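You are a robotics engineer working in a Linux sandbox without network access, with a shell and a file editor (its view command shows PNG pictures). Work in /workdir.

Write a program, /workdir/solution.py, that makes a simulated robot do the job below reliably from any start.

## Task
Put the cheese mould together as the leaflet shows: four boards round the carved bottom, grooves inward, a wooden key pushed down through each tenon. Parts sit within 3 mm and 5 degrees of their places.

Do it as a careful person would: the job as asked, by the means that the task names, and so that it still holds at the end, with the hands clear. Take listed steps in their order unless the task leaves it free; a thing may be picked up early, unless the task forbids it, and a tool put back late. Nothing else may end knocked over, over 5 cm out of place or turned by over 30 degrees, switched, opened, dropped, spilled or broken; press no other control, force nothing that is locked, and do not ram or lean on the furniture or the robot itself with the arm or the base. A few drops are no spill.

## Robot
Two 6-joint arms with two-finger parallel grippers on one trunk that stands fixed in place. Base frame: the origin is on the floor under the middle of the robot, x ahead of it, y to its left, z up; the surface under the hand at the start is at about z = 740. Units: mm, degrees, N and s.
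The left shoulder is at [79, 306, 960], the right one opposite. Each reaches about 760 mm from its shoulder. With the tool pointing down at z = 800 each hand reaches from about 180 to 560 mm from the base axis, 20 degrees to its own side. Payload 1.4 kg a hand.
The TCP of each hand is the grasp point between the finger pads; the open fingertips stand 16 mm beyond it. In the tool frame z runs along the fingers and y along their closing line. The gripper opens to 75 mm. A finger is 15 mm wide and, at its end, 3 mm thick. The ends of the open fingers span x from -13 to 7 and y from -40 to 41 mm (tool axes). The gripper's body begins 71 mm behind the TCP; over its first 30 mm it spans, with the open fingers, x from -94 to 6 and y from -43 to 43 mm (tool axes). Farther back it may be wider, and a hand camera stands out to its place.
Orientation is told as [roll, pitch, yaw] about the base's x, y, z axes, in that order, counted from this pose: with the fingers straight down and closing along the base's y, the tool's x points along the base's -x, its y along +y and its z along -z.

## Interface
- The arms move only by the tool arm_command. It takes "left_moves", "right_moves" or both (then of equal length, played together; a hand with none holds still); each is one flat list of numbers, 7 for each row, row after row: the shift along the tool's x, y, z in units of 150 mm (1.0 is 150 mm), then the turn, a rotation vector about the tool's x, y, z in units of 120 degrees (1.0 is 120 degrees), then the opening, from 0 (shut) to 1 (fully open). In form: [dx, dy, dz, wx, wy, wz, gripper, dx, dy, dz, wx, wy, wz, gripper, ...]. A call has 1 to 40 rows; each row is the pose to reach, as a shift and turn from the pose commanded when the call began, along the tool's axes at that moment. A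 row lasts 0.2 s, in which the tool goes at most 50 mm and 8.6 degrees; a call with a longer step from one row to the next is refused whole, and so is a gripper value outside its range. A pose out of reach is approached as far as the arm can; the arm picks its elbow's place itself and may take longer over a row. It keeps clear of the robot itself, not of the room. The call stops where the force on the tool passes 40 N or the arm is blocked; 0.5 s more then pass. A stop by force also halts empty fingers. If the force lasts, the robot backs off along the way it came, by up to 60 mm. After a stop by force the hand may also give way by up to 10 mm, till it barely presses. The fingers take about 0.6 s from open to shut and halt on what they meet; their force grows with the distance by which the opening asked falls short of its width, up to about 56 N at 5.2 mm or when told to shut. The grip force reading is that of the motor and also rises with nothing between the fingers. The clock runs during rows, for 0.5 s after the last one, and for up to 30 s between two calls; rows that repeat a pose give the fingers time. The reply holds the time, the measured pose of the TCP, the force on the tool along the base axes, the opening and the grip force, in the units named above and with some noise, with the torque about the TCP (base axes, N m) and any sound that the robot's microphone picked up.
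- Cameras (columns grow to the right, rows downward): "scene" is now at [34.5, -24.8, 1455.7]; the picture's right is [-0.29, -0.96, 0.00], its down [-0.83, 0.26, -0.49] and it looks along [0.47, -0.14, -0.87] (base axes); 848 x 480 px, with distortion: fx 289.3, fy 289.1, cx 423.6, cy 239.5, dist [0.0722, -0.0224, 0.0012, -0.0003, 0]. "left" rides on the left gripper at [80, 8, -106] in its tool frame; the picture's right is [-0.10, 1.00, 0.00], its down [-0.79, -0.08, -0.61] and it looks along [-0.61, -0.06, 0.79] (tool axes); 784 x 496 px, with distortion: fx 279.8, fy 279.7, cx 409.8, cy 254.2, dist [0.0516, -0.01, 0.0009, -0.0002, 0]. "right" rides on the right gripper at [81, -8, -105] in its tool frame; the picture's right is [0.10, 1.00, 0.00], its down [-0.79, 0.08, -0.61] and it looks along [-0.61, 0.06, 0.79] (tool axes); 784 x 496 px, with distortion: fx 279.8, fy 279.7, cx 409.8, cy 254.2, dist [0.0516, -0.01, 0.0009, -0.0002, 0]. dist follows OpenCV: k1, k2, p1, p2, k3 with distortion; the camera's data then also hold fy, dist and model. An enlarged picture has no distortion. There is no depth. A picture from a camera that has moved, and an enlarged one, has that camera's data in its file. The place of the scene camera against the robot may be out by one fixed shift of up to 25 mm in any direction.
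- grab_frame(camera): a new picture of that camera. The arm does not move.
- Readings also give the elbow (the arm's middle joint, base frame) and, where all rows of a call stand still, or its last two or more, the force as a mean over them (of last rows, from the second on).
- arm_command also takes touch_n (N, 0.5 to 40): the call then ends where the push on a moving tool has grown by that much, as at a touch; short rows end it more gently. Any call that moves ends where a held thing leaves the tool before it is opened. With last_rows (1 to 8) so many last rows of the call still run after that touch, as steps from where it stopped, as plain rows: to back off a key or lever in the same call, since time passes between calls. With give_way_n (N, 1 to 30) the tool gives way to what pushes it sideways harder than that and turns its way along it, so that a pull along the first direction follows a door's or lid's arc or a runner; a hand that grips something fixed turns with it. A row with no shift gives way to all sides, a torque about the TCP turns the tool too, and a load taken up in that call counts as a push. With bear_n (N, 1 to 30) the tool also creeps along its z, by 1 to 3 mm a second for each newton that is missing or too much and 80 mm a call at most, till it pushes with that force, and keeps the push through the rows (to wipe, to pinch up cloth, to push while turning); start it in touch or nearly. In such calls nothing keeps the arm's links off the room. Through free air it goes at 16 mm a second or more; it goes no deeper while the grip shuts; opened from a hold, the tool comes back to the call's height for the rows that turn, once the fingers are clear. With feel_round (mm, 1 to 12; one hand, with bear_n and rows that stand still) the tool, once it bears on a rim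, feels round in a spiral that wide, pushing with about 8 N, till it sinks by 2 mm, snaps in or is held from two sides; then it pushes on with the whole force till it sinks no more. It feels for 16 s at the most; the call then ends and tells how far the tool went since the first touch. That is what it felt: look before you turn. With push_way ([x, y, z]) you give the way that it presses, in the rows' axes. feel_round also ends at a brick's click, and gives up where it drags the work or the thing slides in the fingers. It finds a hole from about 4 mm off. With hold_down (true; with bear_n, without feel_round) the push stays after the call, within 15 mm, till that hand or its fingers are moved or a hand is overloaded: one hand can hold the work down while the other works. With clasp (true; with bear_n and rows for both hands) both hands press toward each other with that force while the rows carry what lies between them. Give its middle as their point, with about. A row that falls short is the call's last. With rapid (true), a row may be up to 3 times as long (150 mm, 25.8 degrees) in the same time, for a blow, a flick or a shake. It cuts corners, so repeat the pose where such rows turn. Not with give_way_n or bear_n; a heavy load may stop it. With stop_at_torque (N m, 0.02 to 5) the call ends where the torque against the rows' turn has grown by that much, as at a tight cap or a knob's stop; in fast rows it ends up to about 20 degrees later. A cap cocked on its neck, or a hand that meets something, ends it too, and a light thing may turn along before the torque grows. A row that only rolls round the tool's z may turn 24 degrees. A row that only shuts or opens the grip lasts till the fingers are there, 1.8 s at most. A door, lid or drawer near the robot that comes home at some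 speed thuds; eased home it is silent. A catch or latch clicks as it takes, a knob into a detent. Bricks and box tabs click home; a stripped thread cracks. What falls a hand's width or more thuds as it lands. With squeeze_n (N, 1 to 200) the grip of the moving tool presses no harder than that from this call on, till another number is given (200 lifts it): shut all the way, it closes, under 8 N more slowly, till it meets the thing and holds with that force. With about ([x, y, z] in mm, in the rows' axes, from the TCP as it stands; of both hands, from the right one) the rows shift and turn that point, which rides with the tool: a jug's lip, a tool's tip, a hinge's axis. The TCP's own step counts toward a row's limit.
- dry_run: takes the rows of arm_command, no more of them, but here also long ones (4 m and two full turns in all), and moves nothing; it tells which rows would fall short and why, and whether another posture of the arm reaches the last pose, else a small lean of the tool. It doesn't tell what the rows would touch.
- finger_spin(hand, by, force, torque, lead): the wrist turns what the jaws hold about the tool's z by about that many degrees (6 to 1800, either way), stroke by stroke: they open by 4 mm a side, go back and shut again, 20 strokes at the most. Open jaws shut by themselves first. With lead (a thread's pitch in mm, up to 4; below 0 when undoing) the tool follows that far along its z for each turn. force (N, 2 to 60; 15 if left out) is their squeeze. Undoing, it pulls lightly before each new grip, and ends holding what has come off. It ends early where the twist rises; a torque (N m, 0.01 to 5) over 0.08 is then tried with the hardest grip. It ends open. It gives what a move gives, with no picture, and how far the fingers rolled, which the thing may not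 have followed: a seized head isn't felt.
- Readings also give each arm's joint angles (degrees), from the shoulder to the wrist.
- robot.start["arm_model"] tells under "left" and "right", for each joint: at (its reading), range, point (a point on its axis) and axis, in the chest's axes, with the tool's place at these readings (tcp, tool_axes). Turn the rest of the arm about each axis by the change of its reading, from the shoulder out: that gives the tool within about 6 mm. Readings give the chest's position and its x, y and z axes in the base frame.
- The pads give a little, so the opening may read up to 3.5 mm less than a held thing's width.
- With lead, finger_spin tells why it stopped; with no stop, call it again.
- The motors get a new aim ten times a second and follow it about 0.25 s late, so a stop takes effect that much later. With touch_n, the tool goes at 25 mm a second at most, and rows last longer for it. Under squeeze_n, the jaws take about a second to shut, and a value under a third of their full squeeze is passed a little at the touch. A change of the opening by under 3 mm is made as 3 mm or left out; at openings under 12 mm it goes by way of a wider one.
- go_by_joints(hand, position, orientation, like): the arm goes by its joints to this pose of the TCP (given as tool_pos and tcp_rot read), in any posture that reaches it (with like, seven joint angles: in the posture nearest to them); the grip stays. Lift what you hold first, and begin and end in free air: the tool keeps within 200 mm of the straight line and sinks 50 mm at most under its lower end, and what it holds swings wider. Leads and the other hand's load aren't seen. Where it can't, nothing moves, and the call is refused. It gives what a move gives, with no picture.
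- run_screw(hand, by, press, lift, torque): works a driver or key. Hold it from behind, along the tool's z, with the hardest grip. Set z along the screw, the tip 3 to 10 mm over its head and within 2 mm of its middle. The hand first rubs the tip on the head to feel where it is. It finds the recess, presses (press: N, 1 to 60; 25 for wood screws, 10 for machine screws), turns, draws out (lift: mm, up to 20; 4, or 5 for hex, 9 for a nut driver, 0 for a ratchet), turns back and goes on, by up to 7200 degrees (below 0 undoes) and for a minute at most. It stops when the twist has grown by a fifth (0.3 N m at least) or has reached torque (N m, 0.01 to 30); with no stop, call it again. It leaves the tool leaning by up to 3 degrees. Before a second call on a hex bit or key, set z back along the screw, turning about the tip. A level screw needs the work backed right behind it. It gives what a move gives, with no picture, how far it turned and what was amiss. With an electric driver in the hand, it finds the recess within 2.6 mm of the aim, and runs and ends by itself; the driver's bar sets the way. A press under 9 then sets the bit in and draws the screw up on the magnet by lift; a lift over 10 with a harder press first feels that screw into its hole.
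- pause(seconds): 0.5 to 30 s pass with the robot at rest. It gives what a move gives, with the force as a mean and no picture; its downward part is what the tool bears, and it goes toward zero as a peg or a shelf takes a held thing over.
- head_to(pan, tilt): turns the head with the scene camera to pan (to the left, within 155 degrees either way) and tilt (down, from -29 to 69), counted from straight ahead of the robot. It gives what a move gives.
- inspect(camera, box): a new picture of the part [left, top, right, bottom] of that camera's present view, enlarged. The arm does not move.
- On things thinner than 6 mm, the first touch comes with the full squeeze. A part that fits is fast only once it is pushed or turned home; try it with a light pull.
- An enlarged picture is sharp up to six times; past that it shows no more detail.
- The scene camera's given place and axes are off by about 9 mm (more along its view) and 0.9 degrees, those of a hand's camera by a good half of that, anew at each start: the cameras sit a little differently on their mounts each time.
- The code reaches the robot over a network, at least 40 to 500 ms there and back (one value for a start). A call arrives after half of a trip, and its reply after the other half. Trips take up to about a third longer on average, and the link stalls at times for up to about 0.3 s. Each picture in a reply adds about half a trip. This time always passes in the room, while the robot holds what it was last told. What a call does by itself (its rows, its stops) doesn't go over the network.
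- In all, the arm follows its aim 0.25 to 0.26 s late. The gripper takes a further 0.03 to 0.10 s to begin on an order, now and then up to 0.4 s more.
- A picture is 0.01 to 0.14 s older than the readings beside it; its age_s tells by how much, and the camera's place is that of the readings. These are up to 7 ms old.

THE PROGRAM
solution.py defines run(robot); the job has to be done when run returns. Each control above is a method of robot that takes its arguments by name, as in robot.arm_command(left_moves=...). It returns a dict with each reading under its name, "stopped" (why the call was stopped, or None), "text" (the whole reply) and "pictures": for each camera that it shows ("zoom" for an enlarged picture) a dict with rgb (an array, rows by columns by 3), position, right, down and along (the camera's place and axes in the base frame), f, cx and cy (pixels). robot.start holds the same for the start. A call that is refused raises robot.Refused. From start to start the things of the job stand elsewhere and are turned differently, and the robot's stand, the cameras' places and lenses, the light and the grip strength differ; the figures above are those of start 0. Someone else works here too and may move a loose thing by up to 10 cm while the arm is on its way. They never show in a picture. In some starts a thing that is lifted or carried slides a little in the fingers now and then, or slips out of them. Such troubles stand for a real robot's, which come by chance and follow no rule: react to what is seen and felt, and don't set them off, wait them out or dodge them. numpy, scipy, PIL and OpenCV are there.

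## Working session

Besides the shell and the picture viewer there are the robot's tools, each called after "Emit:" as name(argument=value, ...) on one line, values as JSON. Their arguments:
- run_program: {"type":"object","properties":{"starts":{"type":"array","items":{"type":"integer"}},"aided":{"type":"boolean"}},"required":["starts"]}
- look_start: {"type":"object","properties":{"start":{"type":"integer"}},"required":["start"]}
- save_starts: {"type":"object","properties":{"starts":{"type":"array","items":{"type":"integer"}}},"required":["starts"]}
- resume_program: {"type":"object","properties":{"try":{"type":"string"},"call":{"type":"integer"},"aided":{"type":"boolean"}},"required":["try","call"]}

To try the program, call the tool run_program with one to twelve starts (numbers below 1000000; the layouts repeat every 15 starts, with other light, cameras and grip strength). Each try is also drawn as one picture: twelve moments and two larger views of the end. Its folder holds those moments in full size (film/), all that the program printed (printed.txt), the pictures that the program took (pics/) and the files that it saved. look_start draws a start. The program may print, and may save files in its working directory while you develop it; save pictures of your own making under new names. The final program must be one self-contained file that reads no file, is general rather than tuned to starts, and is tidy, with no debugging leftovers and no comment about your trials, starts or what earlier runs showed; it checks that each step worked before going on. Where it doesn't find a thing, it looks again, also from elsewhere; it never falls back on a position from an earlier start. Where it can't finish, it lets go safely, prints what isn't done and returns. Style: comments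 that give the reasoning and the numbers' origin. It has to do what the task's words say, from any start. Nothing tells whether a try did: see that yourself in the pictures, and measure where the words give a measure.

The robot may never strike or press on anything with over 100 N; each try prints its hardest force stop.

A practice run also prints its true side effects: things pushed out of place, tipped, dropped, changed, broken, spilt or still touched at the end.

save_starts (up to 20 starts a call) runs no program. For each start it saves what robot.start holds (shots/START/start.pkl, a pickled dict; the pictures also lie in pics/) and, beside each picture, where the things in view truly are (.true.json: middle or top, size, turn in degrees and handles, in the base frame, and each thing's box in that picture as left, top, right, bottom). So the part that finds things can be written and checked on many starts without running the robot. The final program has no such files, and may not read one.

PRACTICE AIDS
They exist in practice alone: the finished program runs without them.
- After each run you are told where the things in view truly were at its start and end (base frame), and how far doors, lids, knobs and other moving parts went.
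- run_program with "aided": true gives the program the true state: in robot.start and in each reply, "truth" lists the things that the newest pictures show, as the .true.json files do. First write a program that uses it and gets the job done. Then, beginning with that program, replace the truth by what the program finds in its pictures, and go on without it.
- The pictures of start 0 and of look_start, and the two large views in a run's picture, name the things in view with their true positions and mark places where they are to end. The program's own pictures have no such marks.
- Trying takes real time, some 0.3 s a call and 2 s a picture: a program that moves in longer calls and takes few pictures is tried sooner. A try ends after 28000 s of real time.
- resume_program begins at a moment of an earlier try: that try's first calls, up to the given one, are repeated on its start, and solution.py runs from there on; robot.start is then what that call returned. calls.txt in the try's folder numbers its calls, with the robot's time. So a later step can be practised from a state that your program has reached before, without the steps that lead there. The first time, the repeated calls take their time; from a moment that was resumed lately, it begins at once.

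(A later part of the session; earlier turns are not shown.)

```bash
cd /workdir; cat src/70_planning.py
```

```text
# ---------------------------------------------------------------- planning

HOVER = 905.0       # the tool's height on its way: a carried board then clears the seated keys by 30 mm
LEEWAY = 4.0        # degrees kept from the joints' limits, for the arm's errors and for corrections
SITE_X = 350.0      # nearer, a hand's camera would meet the trunk; farther, the far seat is out of reach
BOARD_GRIP = 46.0   # height of the grasp on a board; the fingertips stay 10 mm above the bottom's face
FINGERTIP = np.array([7.5, 0, 14.6])  # in the tool's frame
KEY_GRIP = 60.0     # on a key; the fingertips stay 5 mm above the boards when it is seated


def dots(shape, spacing):
    """Points all over the outside of a shape's solids."""
    points = []
    for solid in shape.solids:
        for a, b, c in solid[ConvexHull(solid).simplices]:
            count = int(max(np.linalg.norm([b - a, c - a, c - b], axis=1)) / spacing) + 1
            points += [a + ((b - a) * i + (c - a) * j) / count for i in range(count + 1) for j in range(count + 1 - i)]
    return np.array(points)[np.unique(np.round(np.array(points) * 2 / spacing), axis=0, return_index=True)[1]]


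FINGER_DOTS = {sign: dots(shape, 8) for sign, shape in FINGERS.items()}
BODY_DOTS = np.vstack([dots(PALM, 30), dots(CAMERA_MOUNT, 25)])
PART_DOTS = {kind: dots(shape, 16) for kind, shape in SHAPES.items()}


def hand_dots(pose, opening):
    return carry(pose, np.vstack([FINGER_DOTS[sign] + (0, sign * opening / 2, 0) for sign in (1, -1)] + [BODY_DOTS]))


def obstacles(world, without=()):
    return [(part.shape, world.pose(part)) for part in world.known() if part not in without]


def gap(points, things):
    """The least distance from points to any of the things, up to 60 mm."""
    points, least = np.reshape(points, (-1, 3)), 60.0
    for shape, pose in things:
        local = carry(inv(pose), points)
        local = local[np.linalg.norm(local - shape.middle, axis=1) < shape.radius + least]
        outside = np.maximum(np.maximum(shape.boxes[:, :1] - local, local - shape.boxes[:, 1:]), 0)
        least = np.linalg.norm(outside, axis=2).min(initial=least)
    return least


def hand_gap(poses, opening, things):
    points = hand_dots(np.array(poses), opening)
    lowest = points[..., -len(BODY_DOTS):, 2].min()  # the fingertips may touch the table
    return min(gap(points, things + [(TRUNK, np.eye(4))]), lowest - TABLE, BACK - points[..., 0].max())


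def spare_angle(world, hand, poses):
    """The leeway at true poses. The arm's own errors count: a pose must be in reach as the arm reads it."""
    return leeway(hand, poses, np.degrees(world.state[world.slots[hand, "zeros"]]))


def reaches(world, hand, poses, spare=LEEWAY):
    """Whether the hand can be at these poses and go straight up from them, clear of the boards."""
    above = shift(z=np.clip(HOVER - poses[..., 2, 3], 0, 50)) @ poses
    return np.minimum(spare_angle(world, hand, poses), spare_angle(world, hand, above)) > spare


def overhead(world, hand, pose):
    """A pose raised to the height of travel, and drawn towards the shoulder as far as reach requires."""
    inward = arm_base(hand)[:2] - pose[:2, 3]
    options = shift(*np.outer(inward / np.linalg.norm(inward), np.arange(0, 81, 8)), max(HOVER - pose[2, 3], 0)) @ pose
    return options[np.argmax(np.minimum(spare_angle(world, hand, options), LEEWAY))]


@dataclass
class Grasp:
    hand: str
    hold: np.ndarray     # the tool in the part's frame, once it is gripped
    take: np.ndarray     # the same as the fingers begin to close; closing rocks or turns the part into the hold
    opening: float
    cost: float

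    def approach(self, pose):
        """The tool's pose at a part, and the one from which it moves straight in."""
        return pose @ self.take, pose @ self.take @ shift(z=-50)


def width_held(part):
    closing = abs(part.anchor[1, :3]).argmax()
    return ((8.0, 2 * KEY_FACE) if part.kind == "key" else (2 * BOARD_END, 2 * BOARD_FACE, BOARD_TOP))[closing]


def wide_open(part):
    """The opening that lets a held part go."""
    return min(width_held(part) + (13 if part.kind == "key" else 20), FULL_OPENING)


def board_holds(kind, for_seating):
    """Holds on a board's top edge, and their costs. For seating, the tool stands nearly upright
    and a little towards its camera, which then sees the board's near end from straight above."""
    alongs = {"tenon": (5, -20, 30, 48, -45), "mortise": (26, 0, -30, 50, -55, 75, -75)}[kind][:1 if for_seating else None]
    pitches = (0, 12) if for_seating else (0, 12, 24, 36, -12, -24)
    return [(turn("z", way) @ shift(-along, 0, BOARD_GRIP) @ turn("y", -pitch) @ DOWN, abs(pitch) / 12 + abs(along) / 30)
            for way in (0, 180) for along in alongs for pitch in pitches]


def board_grasps(kind, for_seating):
    """A board too far away for an upright tool is taken with the fingers leaning across it: it
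    rocks onto the pads as they close, about a line below the grasp."""
    grasps = []
    for (hold, cost), lean, hand in itertools.product(board_holds(kind, for_seating), (0, 7, -7, 14, -14, 21, -21, 28, -28), HANDS):
        take = shift(z=25) @ turn("x", lean) @ shift(z=-25) @ hold
        needed = 2 * BOARD_FACE + 2 * (BOARD_TOP - 25) * abs(np.sin(np.radians(lean)))
        grasps += [Grasp(hand, hold, take, needed + spare, cost + (lean / 9) ** 2 + (spare < 15)) for spare in (20, 11)]
    return grasps


def key_grasps():
    """A key is held by its broad faces. It is loose in the holder's round hole, so it can be taken
    a little askew."""
    return [Grasp(hand, hold, turn("z", twist) @ shift(z=KEY_NECK) @ turn("x", lean) @ shift(z=-KEY_NECK) @ hold, 30,
                  abs(pitch) / 8 + abs(lean) / 4 + abs(twist) / 12)
            for hand, way, pitch in itertools.product(HANDS, (0, 180), (0, 10, 20))
            for hold in [turn("z", way) @ shift(z=KEY_GRIP) @ turn("y", -pitch) @ DOWN]
            for lean, twist in itertools.product((0, 4, -4, 8, -8), (0, 12, -12))]


def flat_grasps(kind):
    """A part that lies flat is taken across its width, with the fingertips all but on the table: a
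    key by its shank, a board off its middle, so that there is room for the other hand."""
    spots = [shift(y=16) @ turn("z", way) @ shift(-7, 0, 0.5) for way in both(90)] if kind == "key" else \
            [turn("z", way) @ shift(38, 0, 2.5) for way in (0, 180)]
    return [Grasp(hand, hold, hold, 24 if kind == "key" else FULL_OPENING, abs(pitch) / 12)
            for hand, rest, spot, pitch in itertools.product(HANDS, lying(kind), spots, (0, 12, 24, 36, -12))
            for hold in [inv(rest) @ spot @ turn("y", -pitch) @ DOWN @ shift(*-FINGERTIP)]]


def meeting(world, kind, grasp):
    """Where a part that is held flat can be passed to the other hand, which takes it as if it stood:
    its pose in the air and that hand's grasp, or None. Each hand leans halfway, to its own side."""
    x, y, yaw, tilt = [axis.ravel() for axis in np.meshgrid((380, 420), (-60, 0, 60), np.arange(0, 360, 10), (35, 45, 55, -35, -45, -55))]
    poses = shift(x, y, HOVER + 20) @ turn("z", yaw) @ turn("x", tilt)
    pointing = (poses @ grasp.hold)[:, :3, 2]
    poses = poses[(pointing[:, 2] < -0.3) & (pointing[:, 1] * SIDE[grasp.hand] < -0.4)]
    spot, opening = (shift(z=KEY_GRIP), 30) if kind == "key" else (shift(-44, 0, BOARD_GRIP), 40)
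    best = 2 * LEEWAY, None
    for hold in turn("z", np.array([0, 180])) @ spot @ DOWN:
        second = Grasp(OTHER[grasp.hand], hold, hold, opening, 0)
        spare = np.min([spare_angle(world, each.hand, poses @ each.hold @ shift(z=-back))
                        for each in (grasp, second) for back in (0, 80)], 0)
        if spare.max(initial=0) > best[0] and gap(hand_dots(hold, opening), hand_bodies(grasp.hold, grasp.opening, FINGERS)) > 8:
            best = spare.max(), (poses[spare.argmax()], second)
    return best[1]


def workable(world, part, pose, grasps, things=None, most=1):
    """The cheapest of the grasps that reach a part at this pose and keep clear of the others."""
    things = obstacles(world, [part]) if things is None else things
    found = []
    for hand in HANDS:
        own = [grasp for grasp in grasps if grasp.hand == hand]
        tools = pose @ np.array([grasp.take for grasp in own]).reshape(-1, 4, 4)
        found += itertools.compress(own, reaches(world, hand, tools))
    rated = []
    for grasp in sorted(found, key=lambda grasp: grasp.cost):
        if len(rated) >= most and grasp.cost > rated[most - 1].cost:
            break
        room = hand_gap(grasp.approach(pose), grasp.opening, things)
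        if room > 2:
            rated = sorted(rated + [replace(grasp, cost=grasp.cost + max(12 - room, 0) / 2)], key=lambda g: g.cost)
    return rated[:most]


def seating_poses(kind, seat):
    """Where a part must be able to go to be seated: the seat, and where its way in begins."""
    start = {"tenon": shift(y=-25), "mortise": shift(y=-60), "key": shift(z=45)}[kind]
    return np.array([seat, seat @ start])


def seating_grasps(world, kind, seat):
    """Those that can bring a part of this kind into the seat."""
    grasps = key_grasps() if kind == "key" else board_grasps(kind, for_seating=True)
    if kind == "mortise":  # it takes the hand on its own side, as the other has to watch from across the mould
        grasps = [grasp for grasp in grasps if SIDE[grasp.hand] * seat[1, 1] < 0]
    ways = [seat @ turn("z", way) for way in ((0, 180) if kind == "key" else (0,))]
    verdicts = {}
    for grasp in grasps:
        if (grasp.hand, grasp.hold.tobytes()) not in verdicts:
            tools = [seating_poses(kind, way) @ grasp.hold for way in ways]
            verdicts[grasp.hand, grasp.hold.tobytes()] = any(
                reaches(world, grasp.hand, poses).all() and hand_gap(poses, 30, []) > 8 for poses in tools)
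    return [grasp for grasp in grasps if verdicts[grasp.hand, grasp.hold.tobytes()] and grasp.cost < 7]


def next_errand(world, kind):
    """The part to seat next, its seat, and the grasp that takes it there (None if there is none).
    A part that has begun to go in comes first. The others are shared out among the seats at the
    least cost; a hand should keep to its own side, so as to carry nothing over the mould."""
    open_seats = [seat for seat in seats(world, kind) if not seat.is_done()]
    if not open_seats:
        return None
    begun = [seat for seat in open_seats if seat.sitter()][:1]
    parts = [seat.sitter() for seat in begun] or [part for part in world.known(kind) if part not in in_mould(world, kind)]
    if not parts:
        raise Trouble(f"a {kind} is missing")
    options = {}
    for seat in begun or open_seats:
        aside = (seat.pose() - mould_frame(world))[1, 3]
        wanted = [replace(grasp, cost=grasp.cost + 2 * (SIDE[grasp.hand] * aside < -40))
                  for grasp in seating_grasps(world, kind, seat.pose())]
        for part in parts:
            options[part, seat] = next(iter(workable(world, part, world.pose(part), wanted)), None)

    def cost(pair):
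        return options[pair].cost if options[pair] else 15

    pairs = min((list(zip(parts, order)) for order in itertools.permutations(begun or open_seats)), key=lambda pairs: sum(map(cost, pairs)))
    part, seat = min(pairs, key=cost)
    return part, seat, options[part, seat]


def route(world, hand, goal, opening):
    """Poses to travel by. Where the direct way would swing something into the trunk, the other hand
    or the things at the back, or run a joint to its end, the hand first draws to the middle of its
    reach and does its turning there."""
    start, load = world.pose(hand), world.held(hand)
    things = obstacles(world, [load]) + hand_bodies(world.pose(OTHER[hand]), world.width[OTHER[hand]], FINGERS)

    def drawn_in(pose, upright):
        outward = pose[:2, 3] - arm_base(hand)[:2]
        x, y = arm_base(hand)[:2] + outward * 380 / np.linalg.norm(outward)
        level = tool(x, y, HOVER + 25, heading_of(pose))
        return level if upright else shift(*level[:3, 3] - pose[:3, 3]) @ pose

    def room(stops):
        poses = np.vstack([sweep(hand, a, b, paces(14)) for a, b in itertools.pairwise([start, *stops])])
        least = min(hand_gap(poses, opening, things), 15 + 30 * (spare_angle(world, hand, poses[:-1]).min() - 2.5))
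        if load:
            points = carry(poses @ load.anchor, PART_DOTS[load.kind][::3])
            least = min(least, gap(points, things + [(TRUNK, np.eye(4))]), BACK + 5 - points[..., 0].max())
        return min(least, 15)

    options = [[goal]] + [[drawn_in(pose, upright) for pose in poses] + [goal]
                          for poses in ([start], [goal], [start, goal]) for upright in (False, True)]
    return next((stops for stops in options if room(stops) == 15), None) or max(options, key=room)


def on_work_area(world, points):
    """Whether points are well away from the trunk, the things at the back and the table's ends.
    The holders stand evenly about the table's middle."""
    x, aside = points[..., 0], points[..., 1] - np.mean([world.pose(holder)[1, 3] for holder in world.known("holder")])
    return np.all((x > 215) & (x < 650) & (abs(aside) < 520), -1)


def keep_clear(frame):
    """The ground that building the mould takes: the mortise boards come from beyond the tenons' tips."""
    return Shape(ANY, [box(both(BOARD_END + 8), both(BOARD_END + 58), (0, BOARD_TOP))]), frame


def drag_way(start, *stops):
    """The bottom's poses on its way by these points; it keeps its turn."""
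    corners = [start] + [on_table(*stop, yaw_of(start)) for stop in stops]
    return [pose for a, b in itertools.pairwise(corners) for pose in line(a, b, 12)]


def choose_site(world):
    """The site and the bottom's way there. The holders stay where they are; the fewer boards
    have to be moved, the better."""
    start, fixed = mould_frame(world), obstacles(world, world.known("bottom", "tenon", "mortise"))
    boards = [carry(world.pose(board), PART_DOTS[board.kind]) for board in world.known("tenon", "mortise")]
    fixed_dots = np.vstack([carry(world.pose(part), PART_DOTS[part.kind]) for part in world.known("holder", "key")])
    options = []
    for y, via in itertools.product((0, 15, -15, 30, -30, 45, -45, 60, -60, 80, -80), ([], [(start[0, 3], 0)], [(SITE_X, start[1, 3])])):
        site, way = on_table(SITE_X, y, 0), drag_way(start, *via, (SITE_X, y))
        taken = [keep_clear(site)] + [(SHAPES["bottom"], pose) for pose in way]
        crowding = max(10 - gap(fixed_dots, taken[:1]), 0) + max(15 - gap(carry(np.array(way), PART_DOTS["bottom"]), fixed), 0)
        moves = sum(gap(points, taken) < 12 for points in boards)
        options.append((2 * crowding + moves + (y / 35) ** 2 + 0.7 * bool(via), site, way))
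    return min(options, key=lambda option: option[0])[1:]


def top_middle(part, pose):
    """The middle of the upper face of the bottom or of a fallen part, at a pose or a stack of them."""
    half = np.ptp(part.shape.corners, axis=0).min() / 2
    return carry(pose, [part.shape.middle])[..., 0, :] + (0, 0, half)


def way_out(world, part):
    """A straight way to slide a fallen part, away from the others, to where a hand can grip it."""
    pose, things, grasps, options = world.pose(part), obstacles(world, [part]), flat_grasps(part.kind), []
    for bearing in np.radians(np.arange(0, 360, 30)):
        way = shift(*np.outer((np.cos(bearing), np.sin(bearing)), np.arange(1, 21) * 12)) @ pose
        points = carry(way, PART_DOTS[part.kind][::2])
        crowding = np.cumsum([max(8 - gap(each, things), 0) for each in points])
        for n in range(3, len(way), 4):
            if on_work_area(world, points[n]):
                cost = min([grasp.cost for grasp in workable(world, part, way[n], grasps, things)], default=10)
                options.append((crowding[n] / 4 + n / 8 + cost, way[:n + 1]))
    if not options:
        raise Trouble(f"no way to slide a {part.kind}")
    return min(options, key=lambda option: option[0])[1]


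def drag_hold(world, part, way):
    """The hand that can follow a part's way for longest, and its poses, pressing on the middle."""
    things, options = obstacles(world, [part]), []
    # A tool that leans far is rolled, or its camera would come too low to see the part's face.
    slants = [(pitch, 0) for pitch in (0, 12, 24, 36)] + list(itertools.product((42, 50), both(75)))
    for hand, heading, (pitch, roll) in itertools.product(HANDS, range(-90, 91, 15), slants):
        axes = turn("z", heading) @ turn("y", -pitch) @ turn("z", roll) @ DOWN
        poses = shift(*top_middle(part, np.array(way)).T) @ axes @ shift(*-FINGERTIP)
        reached = np.argmin(np.r_[reaches(world, hand, poses, 8), False])
        options += [(len(way) - steps + pitch / 12 + abs(heading) / 200, hand, poses[:steps]) for steps in {reached, min(reached, 9)}]
    for _, hand, poses in sorted(options, key=lambda option: option[0]):
        if len(poses) >= min(len(way), 4) and hand_gap(poses[::2], 0, things) > 10:
            return hand, poses
    raise Trouble(f"no way to slide a {part.kind}")


def spin_hold(world, site):
    """A hand and its poses that turn the bottom towards the site's turn. Pushed from the side near
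    one corner, it turns about the opposite corner of its foot; that edge is chosen which also takes
    it nearest to the site."""
    frame, things, options = mould_frame(world), obstacles(world, world.known("bottom")), []
    angle = np.clip(-yaw_of(frame), -25, 25)
    for edge, hand, heading in itertools.product((0, 90, 180, 270), HANDS, (0, 180)):
        pivot = frame @ turn("z", edge) @ shift(-45 * np.sign(angle), 45)
        motion = pivot @ turn("z", np.linspace(0, angle, 8)) @ inv(pivot)
        touch = frame @ turn("z", edge) @ shift(48 * np.sign(angle), -PLATE_EDGE - 3, 24)
        poses = np.vstack([[touch @ shift(y=-14)], motion @ touch]) @ turn("z", heading) @ DOWN
        if reaches(world, hand, poses, 8).all() and hand_gap(poses, 0, things) > 8:
            options.append((apart(motion[-1] @ frame, site)[0] + 20 * np.ptp([poses[0, 1, 1], 1]), hand, poses))
    if not options:
        raise Trouble("no way to turn the bottom")
    return min(options, key=lambda option: option[0])[1:]


def cheapest(world, places, grasps):
    """For each place, what each grasp costs there, as far as reach alone tells."""
    return np.array([np.where(reaches(world, grasp.hand, places @ grasp.take), grasp.cost, np.inf) for grasp in grasps]
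                    + [np.full(len(places), np.inf)])


def parking(world, part, reserved, wanted):
    """A grasp, and a free place to put a part, from where the wanted grasps can take it. Each
    of their lists stands for one seat; the more of them are served, the better."""
    things, pose = obstacles(world, [part]), world.pose(part)
    if part.hand:
        takes = [Grasp(part.hand, inv(part.anchor), inv(part.anchor), wide_open(part), 0)]
    else:
        general = flat_grasps(part.kind) if is_flat(part) else board_grasps(part.kind, for_seating=False)
        across = (pose @ general[0].hold)[:2, 1]
        takes = [grasp for hand in HANDS for way in (1, -1) for grasp in workable(
            world, part, pose, [grasp for grasp in general if grasp.hand == hand and (pose @ grasp.hold)[:2, 1] @ across * way > 0], things, most=10)]
    x, y, yaw = [axis.ravel() for axis in np.meshgrid(np.arange(260, 590, 30), np.arange(-510, 511, 30), np.arange(0, 360, 15))]
    places = on_table(x, y, yaw) @ rest_of(part)
    places = places[on_work_area(world, carry(places, part.shape.corners))]
    setting = cheapest(world, places, [replace(grasp, take=grasp.hold) for grasp in takes])
    places, setting = places[setting.min(0) < np.inf], setting[:, setting.min(0) < np.inf]
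    cost = setting.min(0) + np.linalg.norm(places[:, :2, 3] - pose[:2, 3], axis=1) / 200
    for grasps in filter(None, wanted):
        # A place that serves no wanted grasp is still a gain if it is nearer to the hand that is wanted.
        away = np.min([np.linalg.norm(places[:, :2, 3] - arm_base(grasp.hand)[:2], axis=1) for grasp in grasps], 0)
        direct = cheapest(world, places, [grasp for grasp in grasps if grasp.cost < 3.5]).min(0)
        cost += np.minimum(direct, 6 + np.maximum(away, 400) / 25) / len(wanted)
    best = None
    for n in np.argsort(cost):
        if best and cost[n] > best[0]:
            break
        room = gap(carry(places[n], PART_DOTS[part.kind][::3]), things + reserved)
        total, grasp = cost[n] + max(45 - room, 0) / 6, takes[setting[:, n].argmin()]
        if room > 15 and (not best or total < best[0]) and hand_gap([places[n] @ grasp.hold], grasp.opening, things) > 8:
            best = total, grasp, places[n]
    if not best:
        raise Trouble(f"no way to move a {part.kind}")
    return best[1:]
```

```bash
cd /workdir; cat src/80_handling.py src/85_seating.py
```

```text
# ---------------------------------------------------------------- handling

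def rise(rig, hand):
    """Straight up till the fingers are clear of the boards, then on to the height of travel."""
    if (low := TABLE + BOARD_TOP + 22 - rig.world.pose(hand)[2, 3]) > 5:
        rig.push(hand, (0, 0, low))
    if rig.world.pose(hand)[2, 3] < HOVER - 10:
        rig.push(hand, (overhead(rig.world, hand, rig.world.pose(hand)) - rig.world.pose(hand))[:3, 3])


def go_to(rig, hand, goal, opening=None):
    """Up, and over to a pose at the height of travel."""
    rise(rig, hand)
    load = rig.world.held(hand)
    for stop in route(rig.world, hand, goal, 20 if load else opening or rig.opening[hand]):
        rig.travel(hand, stop, opening)
    if load:
        rig.world.loosen(load, in_fingers(load, 1.5))
        check_grip(rig, load)


def rest(rig, hand):
    if apart(rig.world.pose(hand), rest_pose(hand))[0] > 70:
        go_to(rig, hand, rest_pose(hand))


def go_over(rig, hand, pose, opening=None):
    """Brings a hand above a pose, with the other out of its way. Before it goes down, the scene
    camera checks that nothing has been moved meanwhile. The arm itself may be what spoils that
    view, so a part is not doubted twice at one place."""
    world = rig.world
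    rest(rig, OTHER[hand])
    go_to(rig, hand, overhead(world, hand, pose), opening)
    for part in rig.look("scene", [part for part in world.known("bottom", "tenon", "mortise") if not part.hand]):
        if apart(part.doubted, world.pose(part))[0] > 5 and rig.look("scene", [part], margin=25):
            part.doubted = world.pose(part)
            raise Trouble(f"a {part.kind} seems to have been moved")


def settle(rig, hand, goal, within):
    """Moves until the readings, as corrected, are at the goal. A small move straight to it would
    turn some joints back, and their friction would throw it farther off than it was; so the hand
    draws back a little and comes in as it did before."""
    for _ in range(3):
        distance, angle = apart(rig.world.pose(hand), goal)
        if max(distance, angle) < within:
            break
        if distance > 10:
            rig.move(hand, goal)
        else:
            aim = rig.world.to_reading(hand, goal) @ rig.lag(hand)
            back = aim @ shift(z=-14)
            rig.play(hand, line(rig.aim[hand], back, 10) + line(back, aim, 10, eased=True))


def is_gripped(world, part):
    return -4.5 < world.width[part.hand] - width_held(part) < 2.5  # the pads give by up to 3.5 mm


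def check_grip(rig, part):
    if not is_gripped(rig.world, part):
        raise Trouble(f"the {part.kind} is not in the fingers")


def close_on(rig, part, grasp):
    """Moves in on a part, looking at it on the way, and grips it."""
    world, hand = rig.world, grasp.hand
    rig.see(hand, [part], margin=40)
    settle(rig, hand, grasp.approach(world.pose(part))[1], 4)
    rig.see(hand, [part], margin=20)
    settle(rig, hand, world.pose(part) @ grasp.take @ shift(z=-36), 2.5)
    settle(rig, hand, world.pose(part) @ grasp.take, 2.5)
    rig.see(hand, [part], margin=20)
    settle(rig, hand, world.pose(part) @ grasp.take, 2.5)
    rig.grip(hand, 0)
    # Closing lays the part flat on the pads; along them it stays where it was.
    astray = to_twist(inv(world.pose(hand)) @ world.pose(part) @ grasp.take) * (1, 0, 1, 0, 1, 0)
    world.put(part, from_twist(astray) @ inv(grasp.hold), spread(0.3, 0.3), hand)
    world.loosen(part, in_fingers(part, 1.8))
    part.snug = False
    check_grip(rig, part)


def take(rig, part, grasp):
    go_over(rig, grasp.hand, grasp.approach(rig.world.pose(part))[1], grasp.opening)
    close_on(rig, part, grasp)


def lift(rig, part):
    rig.push(part.hand, (0, 0, 45), step=12)
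    check_grip(rig, part)
    rig.see(part.hand, [part], margin=20)


def withdraw(rig, hand, opening):
    """Opens the fingers and draws them straight back. What the arm is pushing with is taken back
    first, or the hand would spring aside, and a finger would drag the part along."""
    strain = (rig.aim[hand] - rig.world.read[hand])[:3, 3]
    if np.linalg.norm(strain) > 5.5:
        rig.push(hand, strain * (4.5 / np.linalg.norm(strain) - 1))
    rig.grip(hand, opening)
    rig.play(hand, line(rig.aim[hand], rig.aim[hand] @ shift(z=-50), 15))


def release(rig, part):
    """Lets go of a part that stands on the table or in a hole."""
    world, hand, opening, rest = rig.world, part.hand, wide_open(part), rest_of(part)
    pose, jacobian = world.part(part)
    if part.kind == "key" and not is_flat(part):
        world.put_by(part, pose, spread(1.5, 3), jacobian)
    else:
        ground = pose @ inv(rest)
        world.put_by(part, on_table(*ground[:2, 3], yaw_of(ground)) @ rest, flat_spread(rest, 1.5, 1), jacobian)
    withdraw(rig, hand, opening)
    rig.see(hand, [part], margin=30)


def bring(rig, part, pose, step=20.0):
    rig.move(part.hand, pose @ inv(part.anchor), step)


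def set_down(rig, part, place):
    go_over(rig, part.hand, place @ inv(part.anchor))
    for height in (50, 8, -2):
        rig.look(part.hand, [part], margin=50)
        check_grip(rig, part)
        bring(rig, part, shift(z=height) @ place, 20 if height > 0 else 4)
    release(rig, part)


def park(rig, part, reserved, wanted):
    grasp, place = parking(rig.world, part, reserved, wanted)
    if not part.hand:
        take(rig, part, grasp)
        lift(rig, part)
    set_down(rig, part, place)


def hand_over(rig, part, pose, grasp):
    """The part is held out at this pose, and the other hand takes it with this grasp."""
    world, giver, hold, opening = rig.world, part.hand, part.anchor, wide_open(part)
    go_to(rig, giver, pose @ inv(hold))
    rig.see(giver, [part], margin=20)
    go_to(rig, grasp.hand, world.pose(part) @ grasp.take @ shift(z=-80), grasp.opening)
    try:
        close_on(rig, part, grasp)
    except Trouble:
        world.put(part, hold, spread(2, 2), giver)
        withdraw(rig, grasp.hand, grasp.opening)
        raise
    withdraw(rig, giver, opening)
    rig.see(grasp.hand, [part], margin=20)


PRESS = 12.0  # the arm gives by about 2.5 mm a newton, so this presses with about 5 N


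def drag(rig, part, way):
    """For the bottom, which is too wide to grip, and for what has fallen where it cannot be gripped:
    the shut fingers press on its middle and slide it along."""
    world = rig.world
    hand, poses = drag_hold(world, part, [world.pose(part), *way])
    go_over(rig, hand, poses[0], 0)
    for margin in (30, 12):
        rig.see(hand, [part], margin=margin)
        poses = shift(*top_middle(part, world.pose(part)) - carry(poses[0], [FINGERTIP])[0]) @ poses
        settle(rig, hand, shift(z=12) @ poses[0], 4)
    rig.move(hand, shift(z=-PRESS) @ poses[0], step=6)
    # The hand trails its aim by 2 cm, so the end is aimed at more than once.
    for stretch in [poses[first:first + 6] for first in range(1, len(poses), 6)] + [poses[-1:]] * 3:
        before, lag = world.pose(hand), rig.lag(hand)
        if len(stretch) == 1 and np.linalg.norm((before - stretch[0])[:2, 3]) < 6:
            break
        level = shift(z=before[2, 3] - poses[0, 2, 3])
        rig.play(hand, [world.to_reading(hand, pose) @ lag for pose in line(before, level @ stretch[0], 12) + list(level @ stretch[1:])])
        moved = carry(world.pose(hand), [FINGERTIP]) - carry(before, [FINGERTIP])
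        world.put_by(part, shift(*moved[0, :2]) @ world.pose(part), flat_spread(part.anchor, 6, 6), world.hand(hand)[1])
        rig.see(hand, [part], margin=50)
        if np.linalg.norm(carry(world.pose(hand), [FINGERTIP]) - top_middle(part, world.pose(part))) > 25:
            break  # the fingertips are skidding, and had better be set on anew
    # The lag is taken back first, or the fingertips would skid as they lift.
    rig.play(hand, line(rig.aim[hand], shift(z=4) @ world.read[hand], 6))
    rig.push(hand, (0, 0, 50))
    world.loosen(part, flat_spread(part.anchor, 2, 2))
    rig.see(hand, [part], margin=25)


def spin(rig, site):
    world, bottom = rig.world, rig.world.known("bottom")[0]
    hand, poses = spin_hold(world, site)
    go_over(rig, hand, poses[0], 0)
    rig.see(hand, [bottom], margin=30)
    settle(rig, hand, shift(z=25) @ poses[0], 4)
    rig.see(hand, [bottom], margin=30)
    settle(rig, hand, poses[0], 3)
    lag = rig.lag(hand)
    rig.play(hand, [world.to_reading(hand, pose) @ lag for pose in line(poses[0], poses[1], 7) + list(poses[2:])])
    world.put_by(bottom, poses[-1] @ inv(poses[1]) @ world.pose(bottom), flat_spread(UPRIGHT, 6, 6), world.hand(hand)[1])
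    rig.move(hand, poses[-1] @ inv(poses[1]) @ poses[0])
    rise(rig, hand)
    rig.see(hand, [bottom], margin=60)


# ---------------------------------------------------------------- seating the parts
# A move ends nearly as far off, by chance, as the joints have play. So each joint is tried, looked
# at, and tried again; a miss only nudges the loose parts along by a few millimetres.

TENON_DEPTH = BOARD_END - SHOULDER  # how deep a tenon is in its mortise when the shoulder is met


class Feed:
    """Moves a held part, always with the same last few millimetres. The joints' friction is then
    the same each time, and the lag that it causes is learnt from move to move."""

    def __init__(self, rig, part, back):
        self.rig, self.part, self.back = rig, part, shift(*back)
        self.lag, self.gains = rig.lag(part.hand), itertools.chain((1, 0.7, 0.5), itertools.repeat(0.35))

    def reading(self, pose):
        return self.rig.world.to_reading(self.part.hand, pose @ inv(self.part.anchor))

    def to(self, pose, slack=np.inf):
        """A move that ends too high by more than the slack was held up, and teaches nothing."""
        rig, hand, goal = self.rig, self.part.hand, self.reading(pose)
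        aim = goal @ self.lag
        rig.play(hand, line(rig.aim[hand], self.back @ aim, 6, 2) + line(self.back @ aim, aim, 2))
        check_grip(rig, self.part)
        if (rig.world.read[hand] - goal)[2, 3] < slack:
            self.lag = self.lag @ from_twist(to_twist(inv(rig.world.read[hand]) @ goal) * next(self.gains))


def jostle(world, mm):
    """Whatever is in the mould may have been moved by a touch."""
    for part in world.known("bottom", "tenon", "mortise", "key"):
        if not part.hand and np.linalg.norm((world.pose(part) - mould_frame(world))[:2, 3]) < 125:
            world.loosen(part, flat_spread(UPRIGHT, mm, mm / 2))


def lower(rig, board, pose, view):
    """Brings a board down to the table at a pose that is worked out anew after each look."""
    for height in (48, 10, 1.5):
        view()
        bring(rig, board, shift(z=height) @ pose(), 20 if height > 5 else 4)


def seat_tenon_board(rig, board, seat):
    """Sets the board down beside the bottom and slides its groove over the bottom's edge, until
    the bottom, and the other board if that is there, begin to give way."""
    world = rig.world
    boards = [board] + in_mould(world, "tenon")

    def view():
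        rig.see(board.hand, [seat.base, *boards])

    def out(part):
        return np.linalg.norm((world.pose(part) - mould_frame(world))[:2, 3]) - SEAT

    if not seat.has(board):
        go_over(rig, board.hand, seat.pose() @ shift(y=-24) @ inv(board.anchor))
        lower(rig, board, lambda: seat.pose() @ shift(y=-24), view)
    feed = Feed(rig, board, -7 * seat.pose()[:3, 1])
    for attempt, goal in enumerate([-15, -7] + [2.5] * 6):
        view()
        trace_step("tenon", np.round([out(part) for part in boards], 1), inv(seat.pose()) @ world.pose(board))
        if max(map(out, boards)) < 0.5 and abs(seat.offset(board)[0]) < 3.5:
            return release(rig, board)
        # A board that is too high only pushes the bottom away, so each try is aimed lower.
        feed.to(seat.pose() @ shift(0, goal, -min(0.2 * attempt ** 2, 4)))
        jostle(world, 1.5 if goal > 0 else 0.1)
    raise Trouble("a tenon board would not go over the bottom's edge")


def tenon_tips(world, pose):
    """The middles of the two tenons' tips that point at a mortise board at this pose."""
    tips = [carry(world.pose(board), [(end * BOARD_END, 0, np.mean(TENON_Z)) for end in (1, -1)]) for board in world.known("tenon")]
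    return np.array([pair[np.linalg.norm(pair - pose[:3, 3], axis=1).argmin()] for pair in tips])


def tenon_depths(world, pose):
    """How deep the two tenons are in a mortise board at this pose."""
    return BOARD_FACE - carry(inv(pose), tenon_tips(world, pose))[:, 1]


def push_home(rig, board, view):
    """The keys need the mortise boards home to within a millimetre, which the pictures barely tell.
    So the board is pushed on until the whole mould gives way."""
    world = rig.world
    others = in_mould(world, "tenon", "mortise")
    ahead, before = world.pose(board)[:3, 1], [world.pose(other)[:3, 3] for other in others]
    for _ in range(6):
        rig.push(board.hand, 3 * ahead, 2)
        jostle(world, 2.0)
        view()
        moved = [(world.pose(other)[:3, 3] - start) @ ahead for other, start in zip(others, before)]
        trace_step("home", np.round(moved, 1), np.eye(4), [tenon_depths(world, world.pose(o)).round(1) for o in [board] + in_mould(world, "mortise")])
        if min(moved, default=0) > 1.2:
            break
    board.snug = True
    release(rig, board)


def seat_mortise_board(rig, board, seat):
    """The tenons have under a millimetre of play in the mortises and no chamfer at their sides.
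    So the board comes a little askew and takes them one at a time; the first then follows it
    sideways to where the second fits. The fingers hide one tenon from the hand's own camera, so the
    other hand watches from across the mould."""
    world, hand, tenons = rig.world, board.hand, rig.world.known("tenon")
    lead = 8.0
    ends = np.sign(carry(inv(seat.pose()), tenon_tips(world, seat.pose()))[:, 0])
    mortises = np.array([(end * np.mean(MORTISE_X), BOARD_FACE, np.mean(MORTISE_Z)) for end in ends])

    def aim(depths, shares):
        """The board's pose with the tips so deep in it, centred on them by these shares."""
        tips = tenon_tips(world, seat.pose())
        yaw = np.degrees(np.arctan2(*(ends @ tips)[1::-1]) + np.arcsin(ends @ depths / (2 * SEAT)))
        offsets = carry(turn("z", yaw), mortises - np.outer(depths, (0, 1, 0)))
        return shift(z=-0.2) @ on_table(*np.average(tips - offsets, 0, shares)[:2], yaw)

    def view():
        points = np.vstack([carry(world.pose(board), board.shape.corners), carry(seat.pose(), box(both(80), (40,), (50,)))])
        for camera in (OTHER[hand], hand):
            rig.see(camera, [board, *tenons], points, 15)

    first = np.arange(2) == np.argmax(tenon_depths(world, seat.pose()))
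    if not seat.has(board):
        go_over(rig, hand, aim(-22 - lead * ~first, first) @ inv(board.anchor))
    lookout = tool(*(seat.pose() @ (0, 200, 0, 1))[:2], HOVER, yaw_of(seat.pose()) - 90) @ turn("y", -10)
    go_to(rig, OTHER[hand], lookout, FULL_OPENING)
    if not seat.has(board):
        lower(rig, board, lambda: aim(-22 - lead * ~first, first), view)
    feed, goals = Feed(rig, board, -7 * seat.pose()[:3, 1]), itertools.chain((-14, -7, -2.5), itertools.repeat(2.7))
    for _ in range(30):
        view()
        depths = tenon_depths(world, world.pose(board))
        trace_step("mortise", depths.round(1), inv(seat.pose()) @ world.pose(board), (carry(inv(world.pose(board)), tenon_tips(world, seat.pose()))[:, 0] - mortises[:, 0]).round(1))
        inside, goal = depths > 1.2, next(goals)
        if depths.min() > TENON_DEPTH - 3.5:
            return push_home(rig, board, view)
        if inside.all():
            feed.to(aim(np.full(2, min(depths.min() + 13, TENON_DEPTH + 1)), (1, 1)))
        elif inside.any():
            feed.to(aim(goal + lead * inside, ~inside))
        else:
            # Misses push a tenon back; then the other one goes first.
            first = np.arange(2) == np.argmax(tenon_depths(world, seat.pose()) + 5 * first)
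            feed.to(aim(goal - lead * ~first, first))
        jostle(world, 2.0 if goal > 0 else 0.2)
    raise Trouble("a mortise board would not go over the tenons")


def seat_key(rig, key, seat):
    """The key is pointed across its width, but not across its thickness, and it passes the mortise
    board with a millimetre to spare. Where its tip or its head catches, it is lifted and tried again."""
    world, hand = rig.world, key.hand
    rim = KEY_NECK  # its height over the seat when its tip is level with the hole's rim
    outward = world.pose(seat.base)[:3, 0] * np.sign(seat.place[0, 3])
    # Heights one after another, how far it keeps off the mortise board, and by how much it may stay too high.
    steps = [(rim + 16, 1.0, np.inf), (rim + 5, 1.0, 4.5), (rim + 2.5, 0, 4.5), (rim - 4.5, 0, 2.5), (15, 1.2, 6), (-5, 1.2, 8.5)]

    def over(height, shy=0.0):
        return shift(*shy * outward) @ seat.pose(key) @ shift(z=height)

    def view():
        points = np.vstack([over(rim)[:3, 3], carry(world.pose(key), [(0, 0, 0), (0, 0, 45)])])
        rig.see(hand, [key, seat.base], points, 35)

    step, catches = 4 * (seat.has(key) and seat.offset(key)[2] < rim - 3), 0
    if not step:
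        # Of its two ways round, that one is taken which leaves the hand's camera on the robot's side.
        ways = [seat.pose() @ turn("z", way) @ inv(key.anchor) for way in (0, 180)]
        go_over(rig, hand, max(ways, key=lambda way: leeway(hand, way, 0)))
        for height in (rim + 45, rim + 28):
            view()
            bring(rig, key, over(height, 1.0))
    view()
    # It comes down a little slantwise along the mortise board, so that all joints are kept moving.
    feed = Feed(rig, key, over(0)[:3, :3] @ (2.5, 0, 10))
    while catches < 7:
        goal, shy, slack = steps[step]
        pose = over(goal, shy * min(1 + catches / 2, 2.5))
        if step < 4:
            feed.to(pose, slack if goal > rim else -np.inf)
        else:
            rig.play(hand, line(rig.aim[hand], feed.reading(pose) @ feed.lag, 4))
        if goal < rim or seat.offset(key)[2] > goal + slack:
            world.loosen(key, in_fingers(key, 0.5))
            jostle(world, 0.5)
        view()
        trace_step("key", step, inv(over(0)) @ world.pose(key), "out %.1f" % ((world.pose(key) - over(0))[:3, 3] @ outward))
        if seat.offset(key)[2] > goal + slack:
            rig.push(hand, (0, 0, (world.read[hand] - rig.aim[hand])[2, 3] + 7), 4)
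            step, catches = step - 1, catches + 1
        elif (step := step + 1) == len(steps):
            return release(rig, key)
    # The mortise board may stand over the hole.
    min(world.known("mortise"), key=lambda board: apart(world.pose(board), over(0))[0]).snug = False
    raise Trouble("a key would not go into its hole")


SEATING = {"tenon": seat_tenon_board, "mortise": seat_mortise_board, "key": seat_key}
```

```bash
cd /workdir; cat src/90_run.py src/55_mould.py; cat dev/ck.py
```

```text
# ---------------------------------------------------------------- the job

def secure(rig):
    """After trouble: forgets what has left the fingers, lets go of what stands, and lifts the hands."""
    world = rig.world
    for hand in HANDS:
        if part := world.held(hand):
            rig.grip(hand, 0)
            holes = seats(world, "key") + holder_seats(world) if part.kind == "key" else []
            if not is_gripped(world, part):
                part.anchor = part.hand = None
            elif ((world.pose(part) @ inv(rest_of(part)))[2, 3] < TABLE + 4
                  or any(hole.has(part) and hole.offset(part)[2] < KEY_NECK - 6 for hole in holes)):
                release(rig, part)
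        rise(rig, hand)


def survey(rig):
    """With the arms out of the way, checks what is believed and finds what is missing. What the
    scene camera cannot see, the hands look for from other sides."""
    world = rig.world
    free = [hand for hand in HANDS if not world.held(hand)]
    for hand in free:
        rest(rig, hand)
    for part in world.known():
        if not part.hand and rig.look("scene", [part], margin=25):
            part.anchor = None
    views = [(hand, tool(x, y * SIDE[hand], 945, heading * SIDE[hand]))
             for x, y, heading in ((400, 130, -50), (430, 400, 0), (480, 220, -100), (330, 50, -30)) for hand in free]
    for camera, view in [("scene", None)] + views:
        if len(world.known()) == len(world.parts):
            return
        if camera in HANDS:
            rest(rig, OTHER[camera])
            go_to(rig, camera, view, FULL_OPENING)
        picture = rig.take_picture(camera, box((230, BACK), both(650), (TABLE, TABLE + BOARD_TOP)), 0)
        if camera in HANDS and world.known():
            world_from(world, picture)
        find_missing(rig, picture)
    if missing := [part.kind for part in world.parts if part.anchor is None]:
        raise Trouble("not found: " + ", ".join(missing))


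def calibrate(rig, hand):
    """Two wide views of the parts tell the arm's errors; the fingers' outline, its camera's place."""
    world = rig.world
    for pose, opening in ((tool(380, 200 * SIDE[hand], 960), FULL_OPENING), (tool(380, 60 * SIDE[hand], 930, -60 * SIDE[hand]), 30)):
        rest(rig, OTHER[hand])
        go_to(rig, hand, pose, opening)
        world_from(world, rig.take_picture(hand, carry(pose, box(both(300), both(300), (100,)))))
        absorb(world, rig.take_picture(hand, carry(world.pose(hand), box((-30, 8), both(opening / 2 + 18), (-40, 15)))), [], fingers=True)
    world_from(world, rig.take_picture(hand, carry(pose, box(both(300), both(300), (100,)))))
    rig.calibrated.add(hand)


def find_groove(rig, board):
    """The scene camera sees neither face of a board that points at it; a hand looks from the side."""
    world, pose = rig.world, rig.world.pose(board)
    views = [(hand, shift(*pose[:2, 3]) @ turn("z", yaw_of(pose) + bearing) @ tool(-distance, 0, 930))
             for distance in (70, 130, 190) for bearing in (90, -90, 60, -60, 120, -120, 40, -40, 140, -140) for hand in HANDS]
    for hand, view in views:
        if board.star >= 1:
            return
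        if reaches(world, hand, view) and hand_gap([view], FULL_OPENING, []) > 20:
            go_over(rig, hand, view, FULL_OPENING)
            rig.see(hand, [board])
    raise Trouble("a board's groove could not be made out")


def place_bottom(rig):
    """Step 1: clears the site and the way to it of boards, and slides the bottom there."""
    world = rig.world
    site, way = choose_site(world)
    taken = [keep_clear(site)] + [(SHAPES["bottom"], pose) for pose in way[::2]]
    for board in world.known("tenon", "mortise"):
        if gap(carry(world.pose(board), PART_DOTS[board.kind]), taken) < 12:
            wanted = [seating_grasps(world, board.kind, seat) for seat in board_places(site, board.kind)]
            park(rig, board, taken, wanted)
    for _ in range(9):
        here = mould_frame(world)
        distance, angle = apart(here, site)
        if distance > (40 if angle > 4 else 15):
            ahead = np.argmin([apart(here, pose)[0] for pose in way])
            drag(rig, world.known("bottom")[0], drag_way(here, way[min(ahead + 2, len(way) - 1)][:2, 3]) + way[ahead + 3:])
        elif angle > 4:
            spin(rig, site)
        else:
            return
    raise Trouble("the bottom would not slide to its place")


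def place_all(rig, kind):
    """Steps 2 to 4. A board that no seating grasp reaches, or whose groove would face the wrong
    way, is first stood somewhere else."""
    world = rig.world
    for _ in range(10):
        if not (errand := next_errand(world, kind)):
            return
        part, seat, grasp = errand
        if grasp:
            take(rig, part, grasp)
            if not seat.has(part):
                lift(rig, part)
            if kind != "key" and carry(inv(part.anchor), [FINGERTIP])[0, 2] < PLATE_Z[1] + 3:
                raise Trouble("the fingertips would meet the bottom")
            SEATING[kind](rig, part, seat)
        elif kind != "key" and not seat.has(part):
            park(rig, part, [keep_clear(mould_frame(world))], [seating_grasps(world, kind, seat.pose())])
        else:
            raise Trouble(f"no hand can take a {kind} to its seat")
    raise Trouble(f"a {kind} would not stay in its seat")


def unload(rig, part):
    """Finds a place for what a hand holds: for a key, a hole in the mould if that is ready, or in a holder."""
    world = rig.world
    if part.kind == "key" and not is_flat(part):
        ready = all(seat.is_done() for seat in seats(world, "mortise"))
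        for seat in seats(world, "key") * ready + holder_seats(world):
            tools = seat.pose() @ turn("z", np.array([0, 180])) @ inv(part.anchor)
            if not seat.sitter() and reaches(world, part.hand, tools).any():
                return seat_key(rig, part, seat)
    places = [] if part.kind == "key" or is_flat(part) else board_places(on_table(SITE_X, 0, 0), part.kind)
    park(rig, part, [keep_clear(mould_frame(world))], [seating_grasps(world, part.kind, place) for place in places])


def stand_up(rig, part):
    """No one hand can set a fallen part upright without its body meeting the table, so the part is
    passed from hand to hand. If it lies the wrong way for that, it is first laid or slid elsewhere."""
    world = rig.world
    grasps = [grasp for grasp in flat_grasps(part.kind) if meeting(world, part.kind, grasp)]
    for _ in range(5):
        for grasp in workable(world, part, world.pose(part), grasps):
            take(rig, part, grasp)
            lift(rig, part)
            hand_over(rig, part, *meeting(world, part.kind, grasp))
            return unload(rig, part)
        if workable(world, part, world.pose(part), flat_grasps(part.kind)):
            park(rig, part, [keep_clear(mould_frame(world))], [grasps])
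        else:
            drag(rig, part, way_out(world, part))
    raise Trouble(f"a fallen {part.kind} could not be stood up")


def work(rig):
    """The leaflet's steps, from wherever things stand."""
    world = rig.world
    for part in filter(None, map(world.held, HANDS)):
        unload(rig, part)
    for hand in HANDS:
        if hand not in rig.calibrated:
            calibrate(rig, hand)
    for part in filter(is_flat, world.known("tenon", "mortise", "key")):
        stand_up(rig, part)
    for board in world.known("tenon", "mortise"):
        if board not in in_mould(world, board.kind):
            find_groove(rig, board)
    if not in_mould(world, "tenon"):
        place_bottom(rig)
    if not in_mould(world, "mortise"):  # these lock the tenon boards
        place_all(rig, "tenon")
    place_all(rig, "mortise")
    place_all(rig, "key")


def give_up(rig):
    """Puts down what is still in a hand, on a free spot or else straight below, and clears the hands."""
    world = rig.world
    for hand in HANDS:
        with contextlib.suppress(Trouble):
            secure(rig)
            if world.held(hand):
                park(rig, world.held(hand), [], [])
        if part := world.held(hand):
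            with contextlib.suppress(Trouble):
                rig.push(hand, (0, 0, TABLE - carry(world.pose(part), part.shape.corners)[:, 2].min()), 6)
            withdraw(rig, hand, wide_open(part))
            part.anchor = part.hand = None
        with contextlib.suppress(Trouble):
            rest(rig, hand)


def run(robot):
    rig = Rig(robot)
    rig.note(robot.head_to(pan=0, tilt=60))
    rig.world.head = camera_pose(robot.grab_frame(camera="scene")["pictures"]["scene"])
    for rounds_left in range(14, -1, -1):
        try:
            secure(rig)
            survey(rig)
            if not undone(rig.world):
                print("The mould is together.")
                return
            if rounds_left:
                work(rig)
        except Trouble as trouble:
            print(f"Looking again: {trouble}.")
    give_up(rig)
    print("Not in place:", ", ".join(undone(rig.world)))


# ---------------------------------------------------------------- the mould
# It is built where both arms reach it with their fingers straight down: the tenon boards near and
# far, the mortise boards left and right.

SEAT_TURNS = {"tenon": (90, -90), "mortise": (0, 180)}
# How far from its seat (x, y, z and angle) a part has begun to go in, and how far it counts as home.
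# The latter is the job's 3 mm and 5 degrees, less the pictures' error; a tenon board may still
# slide along its groove, as the mortise boards will centre it. A key's height is seen only to 2 mm,
# but nothing can hold it up by less than 12.
ENTERED = {"tenon": (25, 7, 8, 8), "mortise": (8, 46, 8, 8), "key": (4, 4, KEY_NECK, 20)}
AT_HOME = {"tenon": (6, 2.2, 2.2, 3), "mortise": (2.5, 2.2, 2.2, 3), "key": (2, 2, 3.5, 4)}


def mould_frame(world):
    """The bottom's pose, with that one of its four like ways round which faces the robot."""
    pose = world.pose(world.known("bottom")[0])
    return pose @ turn("z", wrap(yaw_of(pose), 90) - yaw_of(pose))


def board_places(frame, kind):
    return [frame @ turn("z", angle) @ shift(y=-SEAT) for angle in SEAT_TURNS[kind]]


class Seat:
    """A place for a part, given in the frame of the part that bears it."""

    def __init__(self, world, kind, base, place):
        self.world, self.kind, self.base, self.place = world, kind, base, place

    def pose(self, part=None):
        """A key may be either way round; the way nearer to the part's own is taken."""
        pose = self.world.pose(self.base) @ self.place
        flipped = part and self.kind == "key" and pose[:3, 0] @ self.world.pose(part)[:3, 0] < 0
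        return pose @ turn("z", 180) if flipped else pose

    def offset(self, part):
        """The part's shift from the seat along the seat's axes, and its angle to it."""
        twist = to_twist(inv(self.pose(part)) @ self.world.pose(part))
        turned = twist[3:5] if self.base.kind == "holder" else twist[3:]  # a holder's holes are round
        return np.r_[twist[:3], np.degrees(np.linalg.norm(turned))]

    def has(self, part, limits=ENTERED):
        return np.all(abs(self.offset(part)) < limits[self.kind])

    def sitter(self, limits=ENTERED):
        return next((part for part in self.world.known(self.kind) if not part.hand and self.has(part, limits)), None)

    def is_done(self):
        part = self.sitter(AT_HOME)
        return bool(part) and (part.snug or self.kind != "mortise")


def seats(world, kind):
    """The mould's seats for a kind of part, as far as what bears them is there."""
    if kind == "key":  # its head's shoulders rest on the tenon
        return [Seat(world, kind, board, shift(x, 0, TENON_Z[1] - KEY_NECK) @ turn("z", 90))
                for board in in_mould(world, "tenon") for x in both(np.mean(KEY_HOLE_X))]
    return [Seat(world, kind, bottom, inv(world.pose(bottom)) @ place)
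            for bottom in world.known("bottom") for place in board_places(mould_frame(world), kind)]


def holder_seats(world):
    return [Seat(world, "key", holder, shift(x, 0, KEY_IN_HOLDER) @ turn("z", 90))
            for holder in world.known("holder") for x in both(HOLDER_HOLE)]


def in_mould(world, *kinds):
    return [seat.sitter() for kind in kinds for seat in seats(world, kind) if seat.sitter()]


def undone(world):
    """What the job still lacks, in words."""
    lacks = {kind: KINDS.count(kind) - sum(bool(seat.sitter(AT_HOME)) for seat in seats(world, kind)) for kind in AT_HOME}
    return [f"{count} of the {kind}{'s' if kind == 'key' else ' boards'}" for kind, count in lacks.items() if count]
exec(open('/workdir/dev/replay.py').read().split("if __name__")[0])
def ck(run,n=None):
    fs=sorted(glob.glob(f'/workdir/runs/{run}/ck/*.pkl'),key=lambda f:int(f.split('/')[-1][:-4]))
    d=pickle.load(open(fs[-1] if n is None else f'/workdir/runs/{run}/ck/{n}.pkl','rb'))
    w=World(_st); w.restore(d['saved']); w.__dict__.update(d['w']); return w
```

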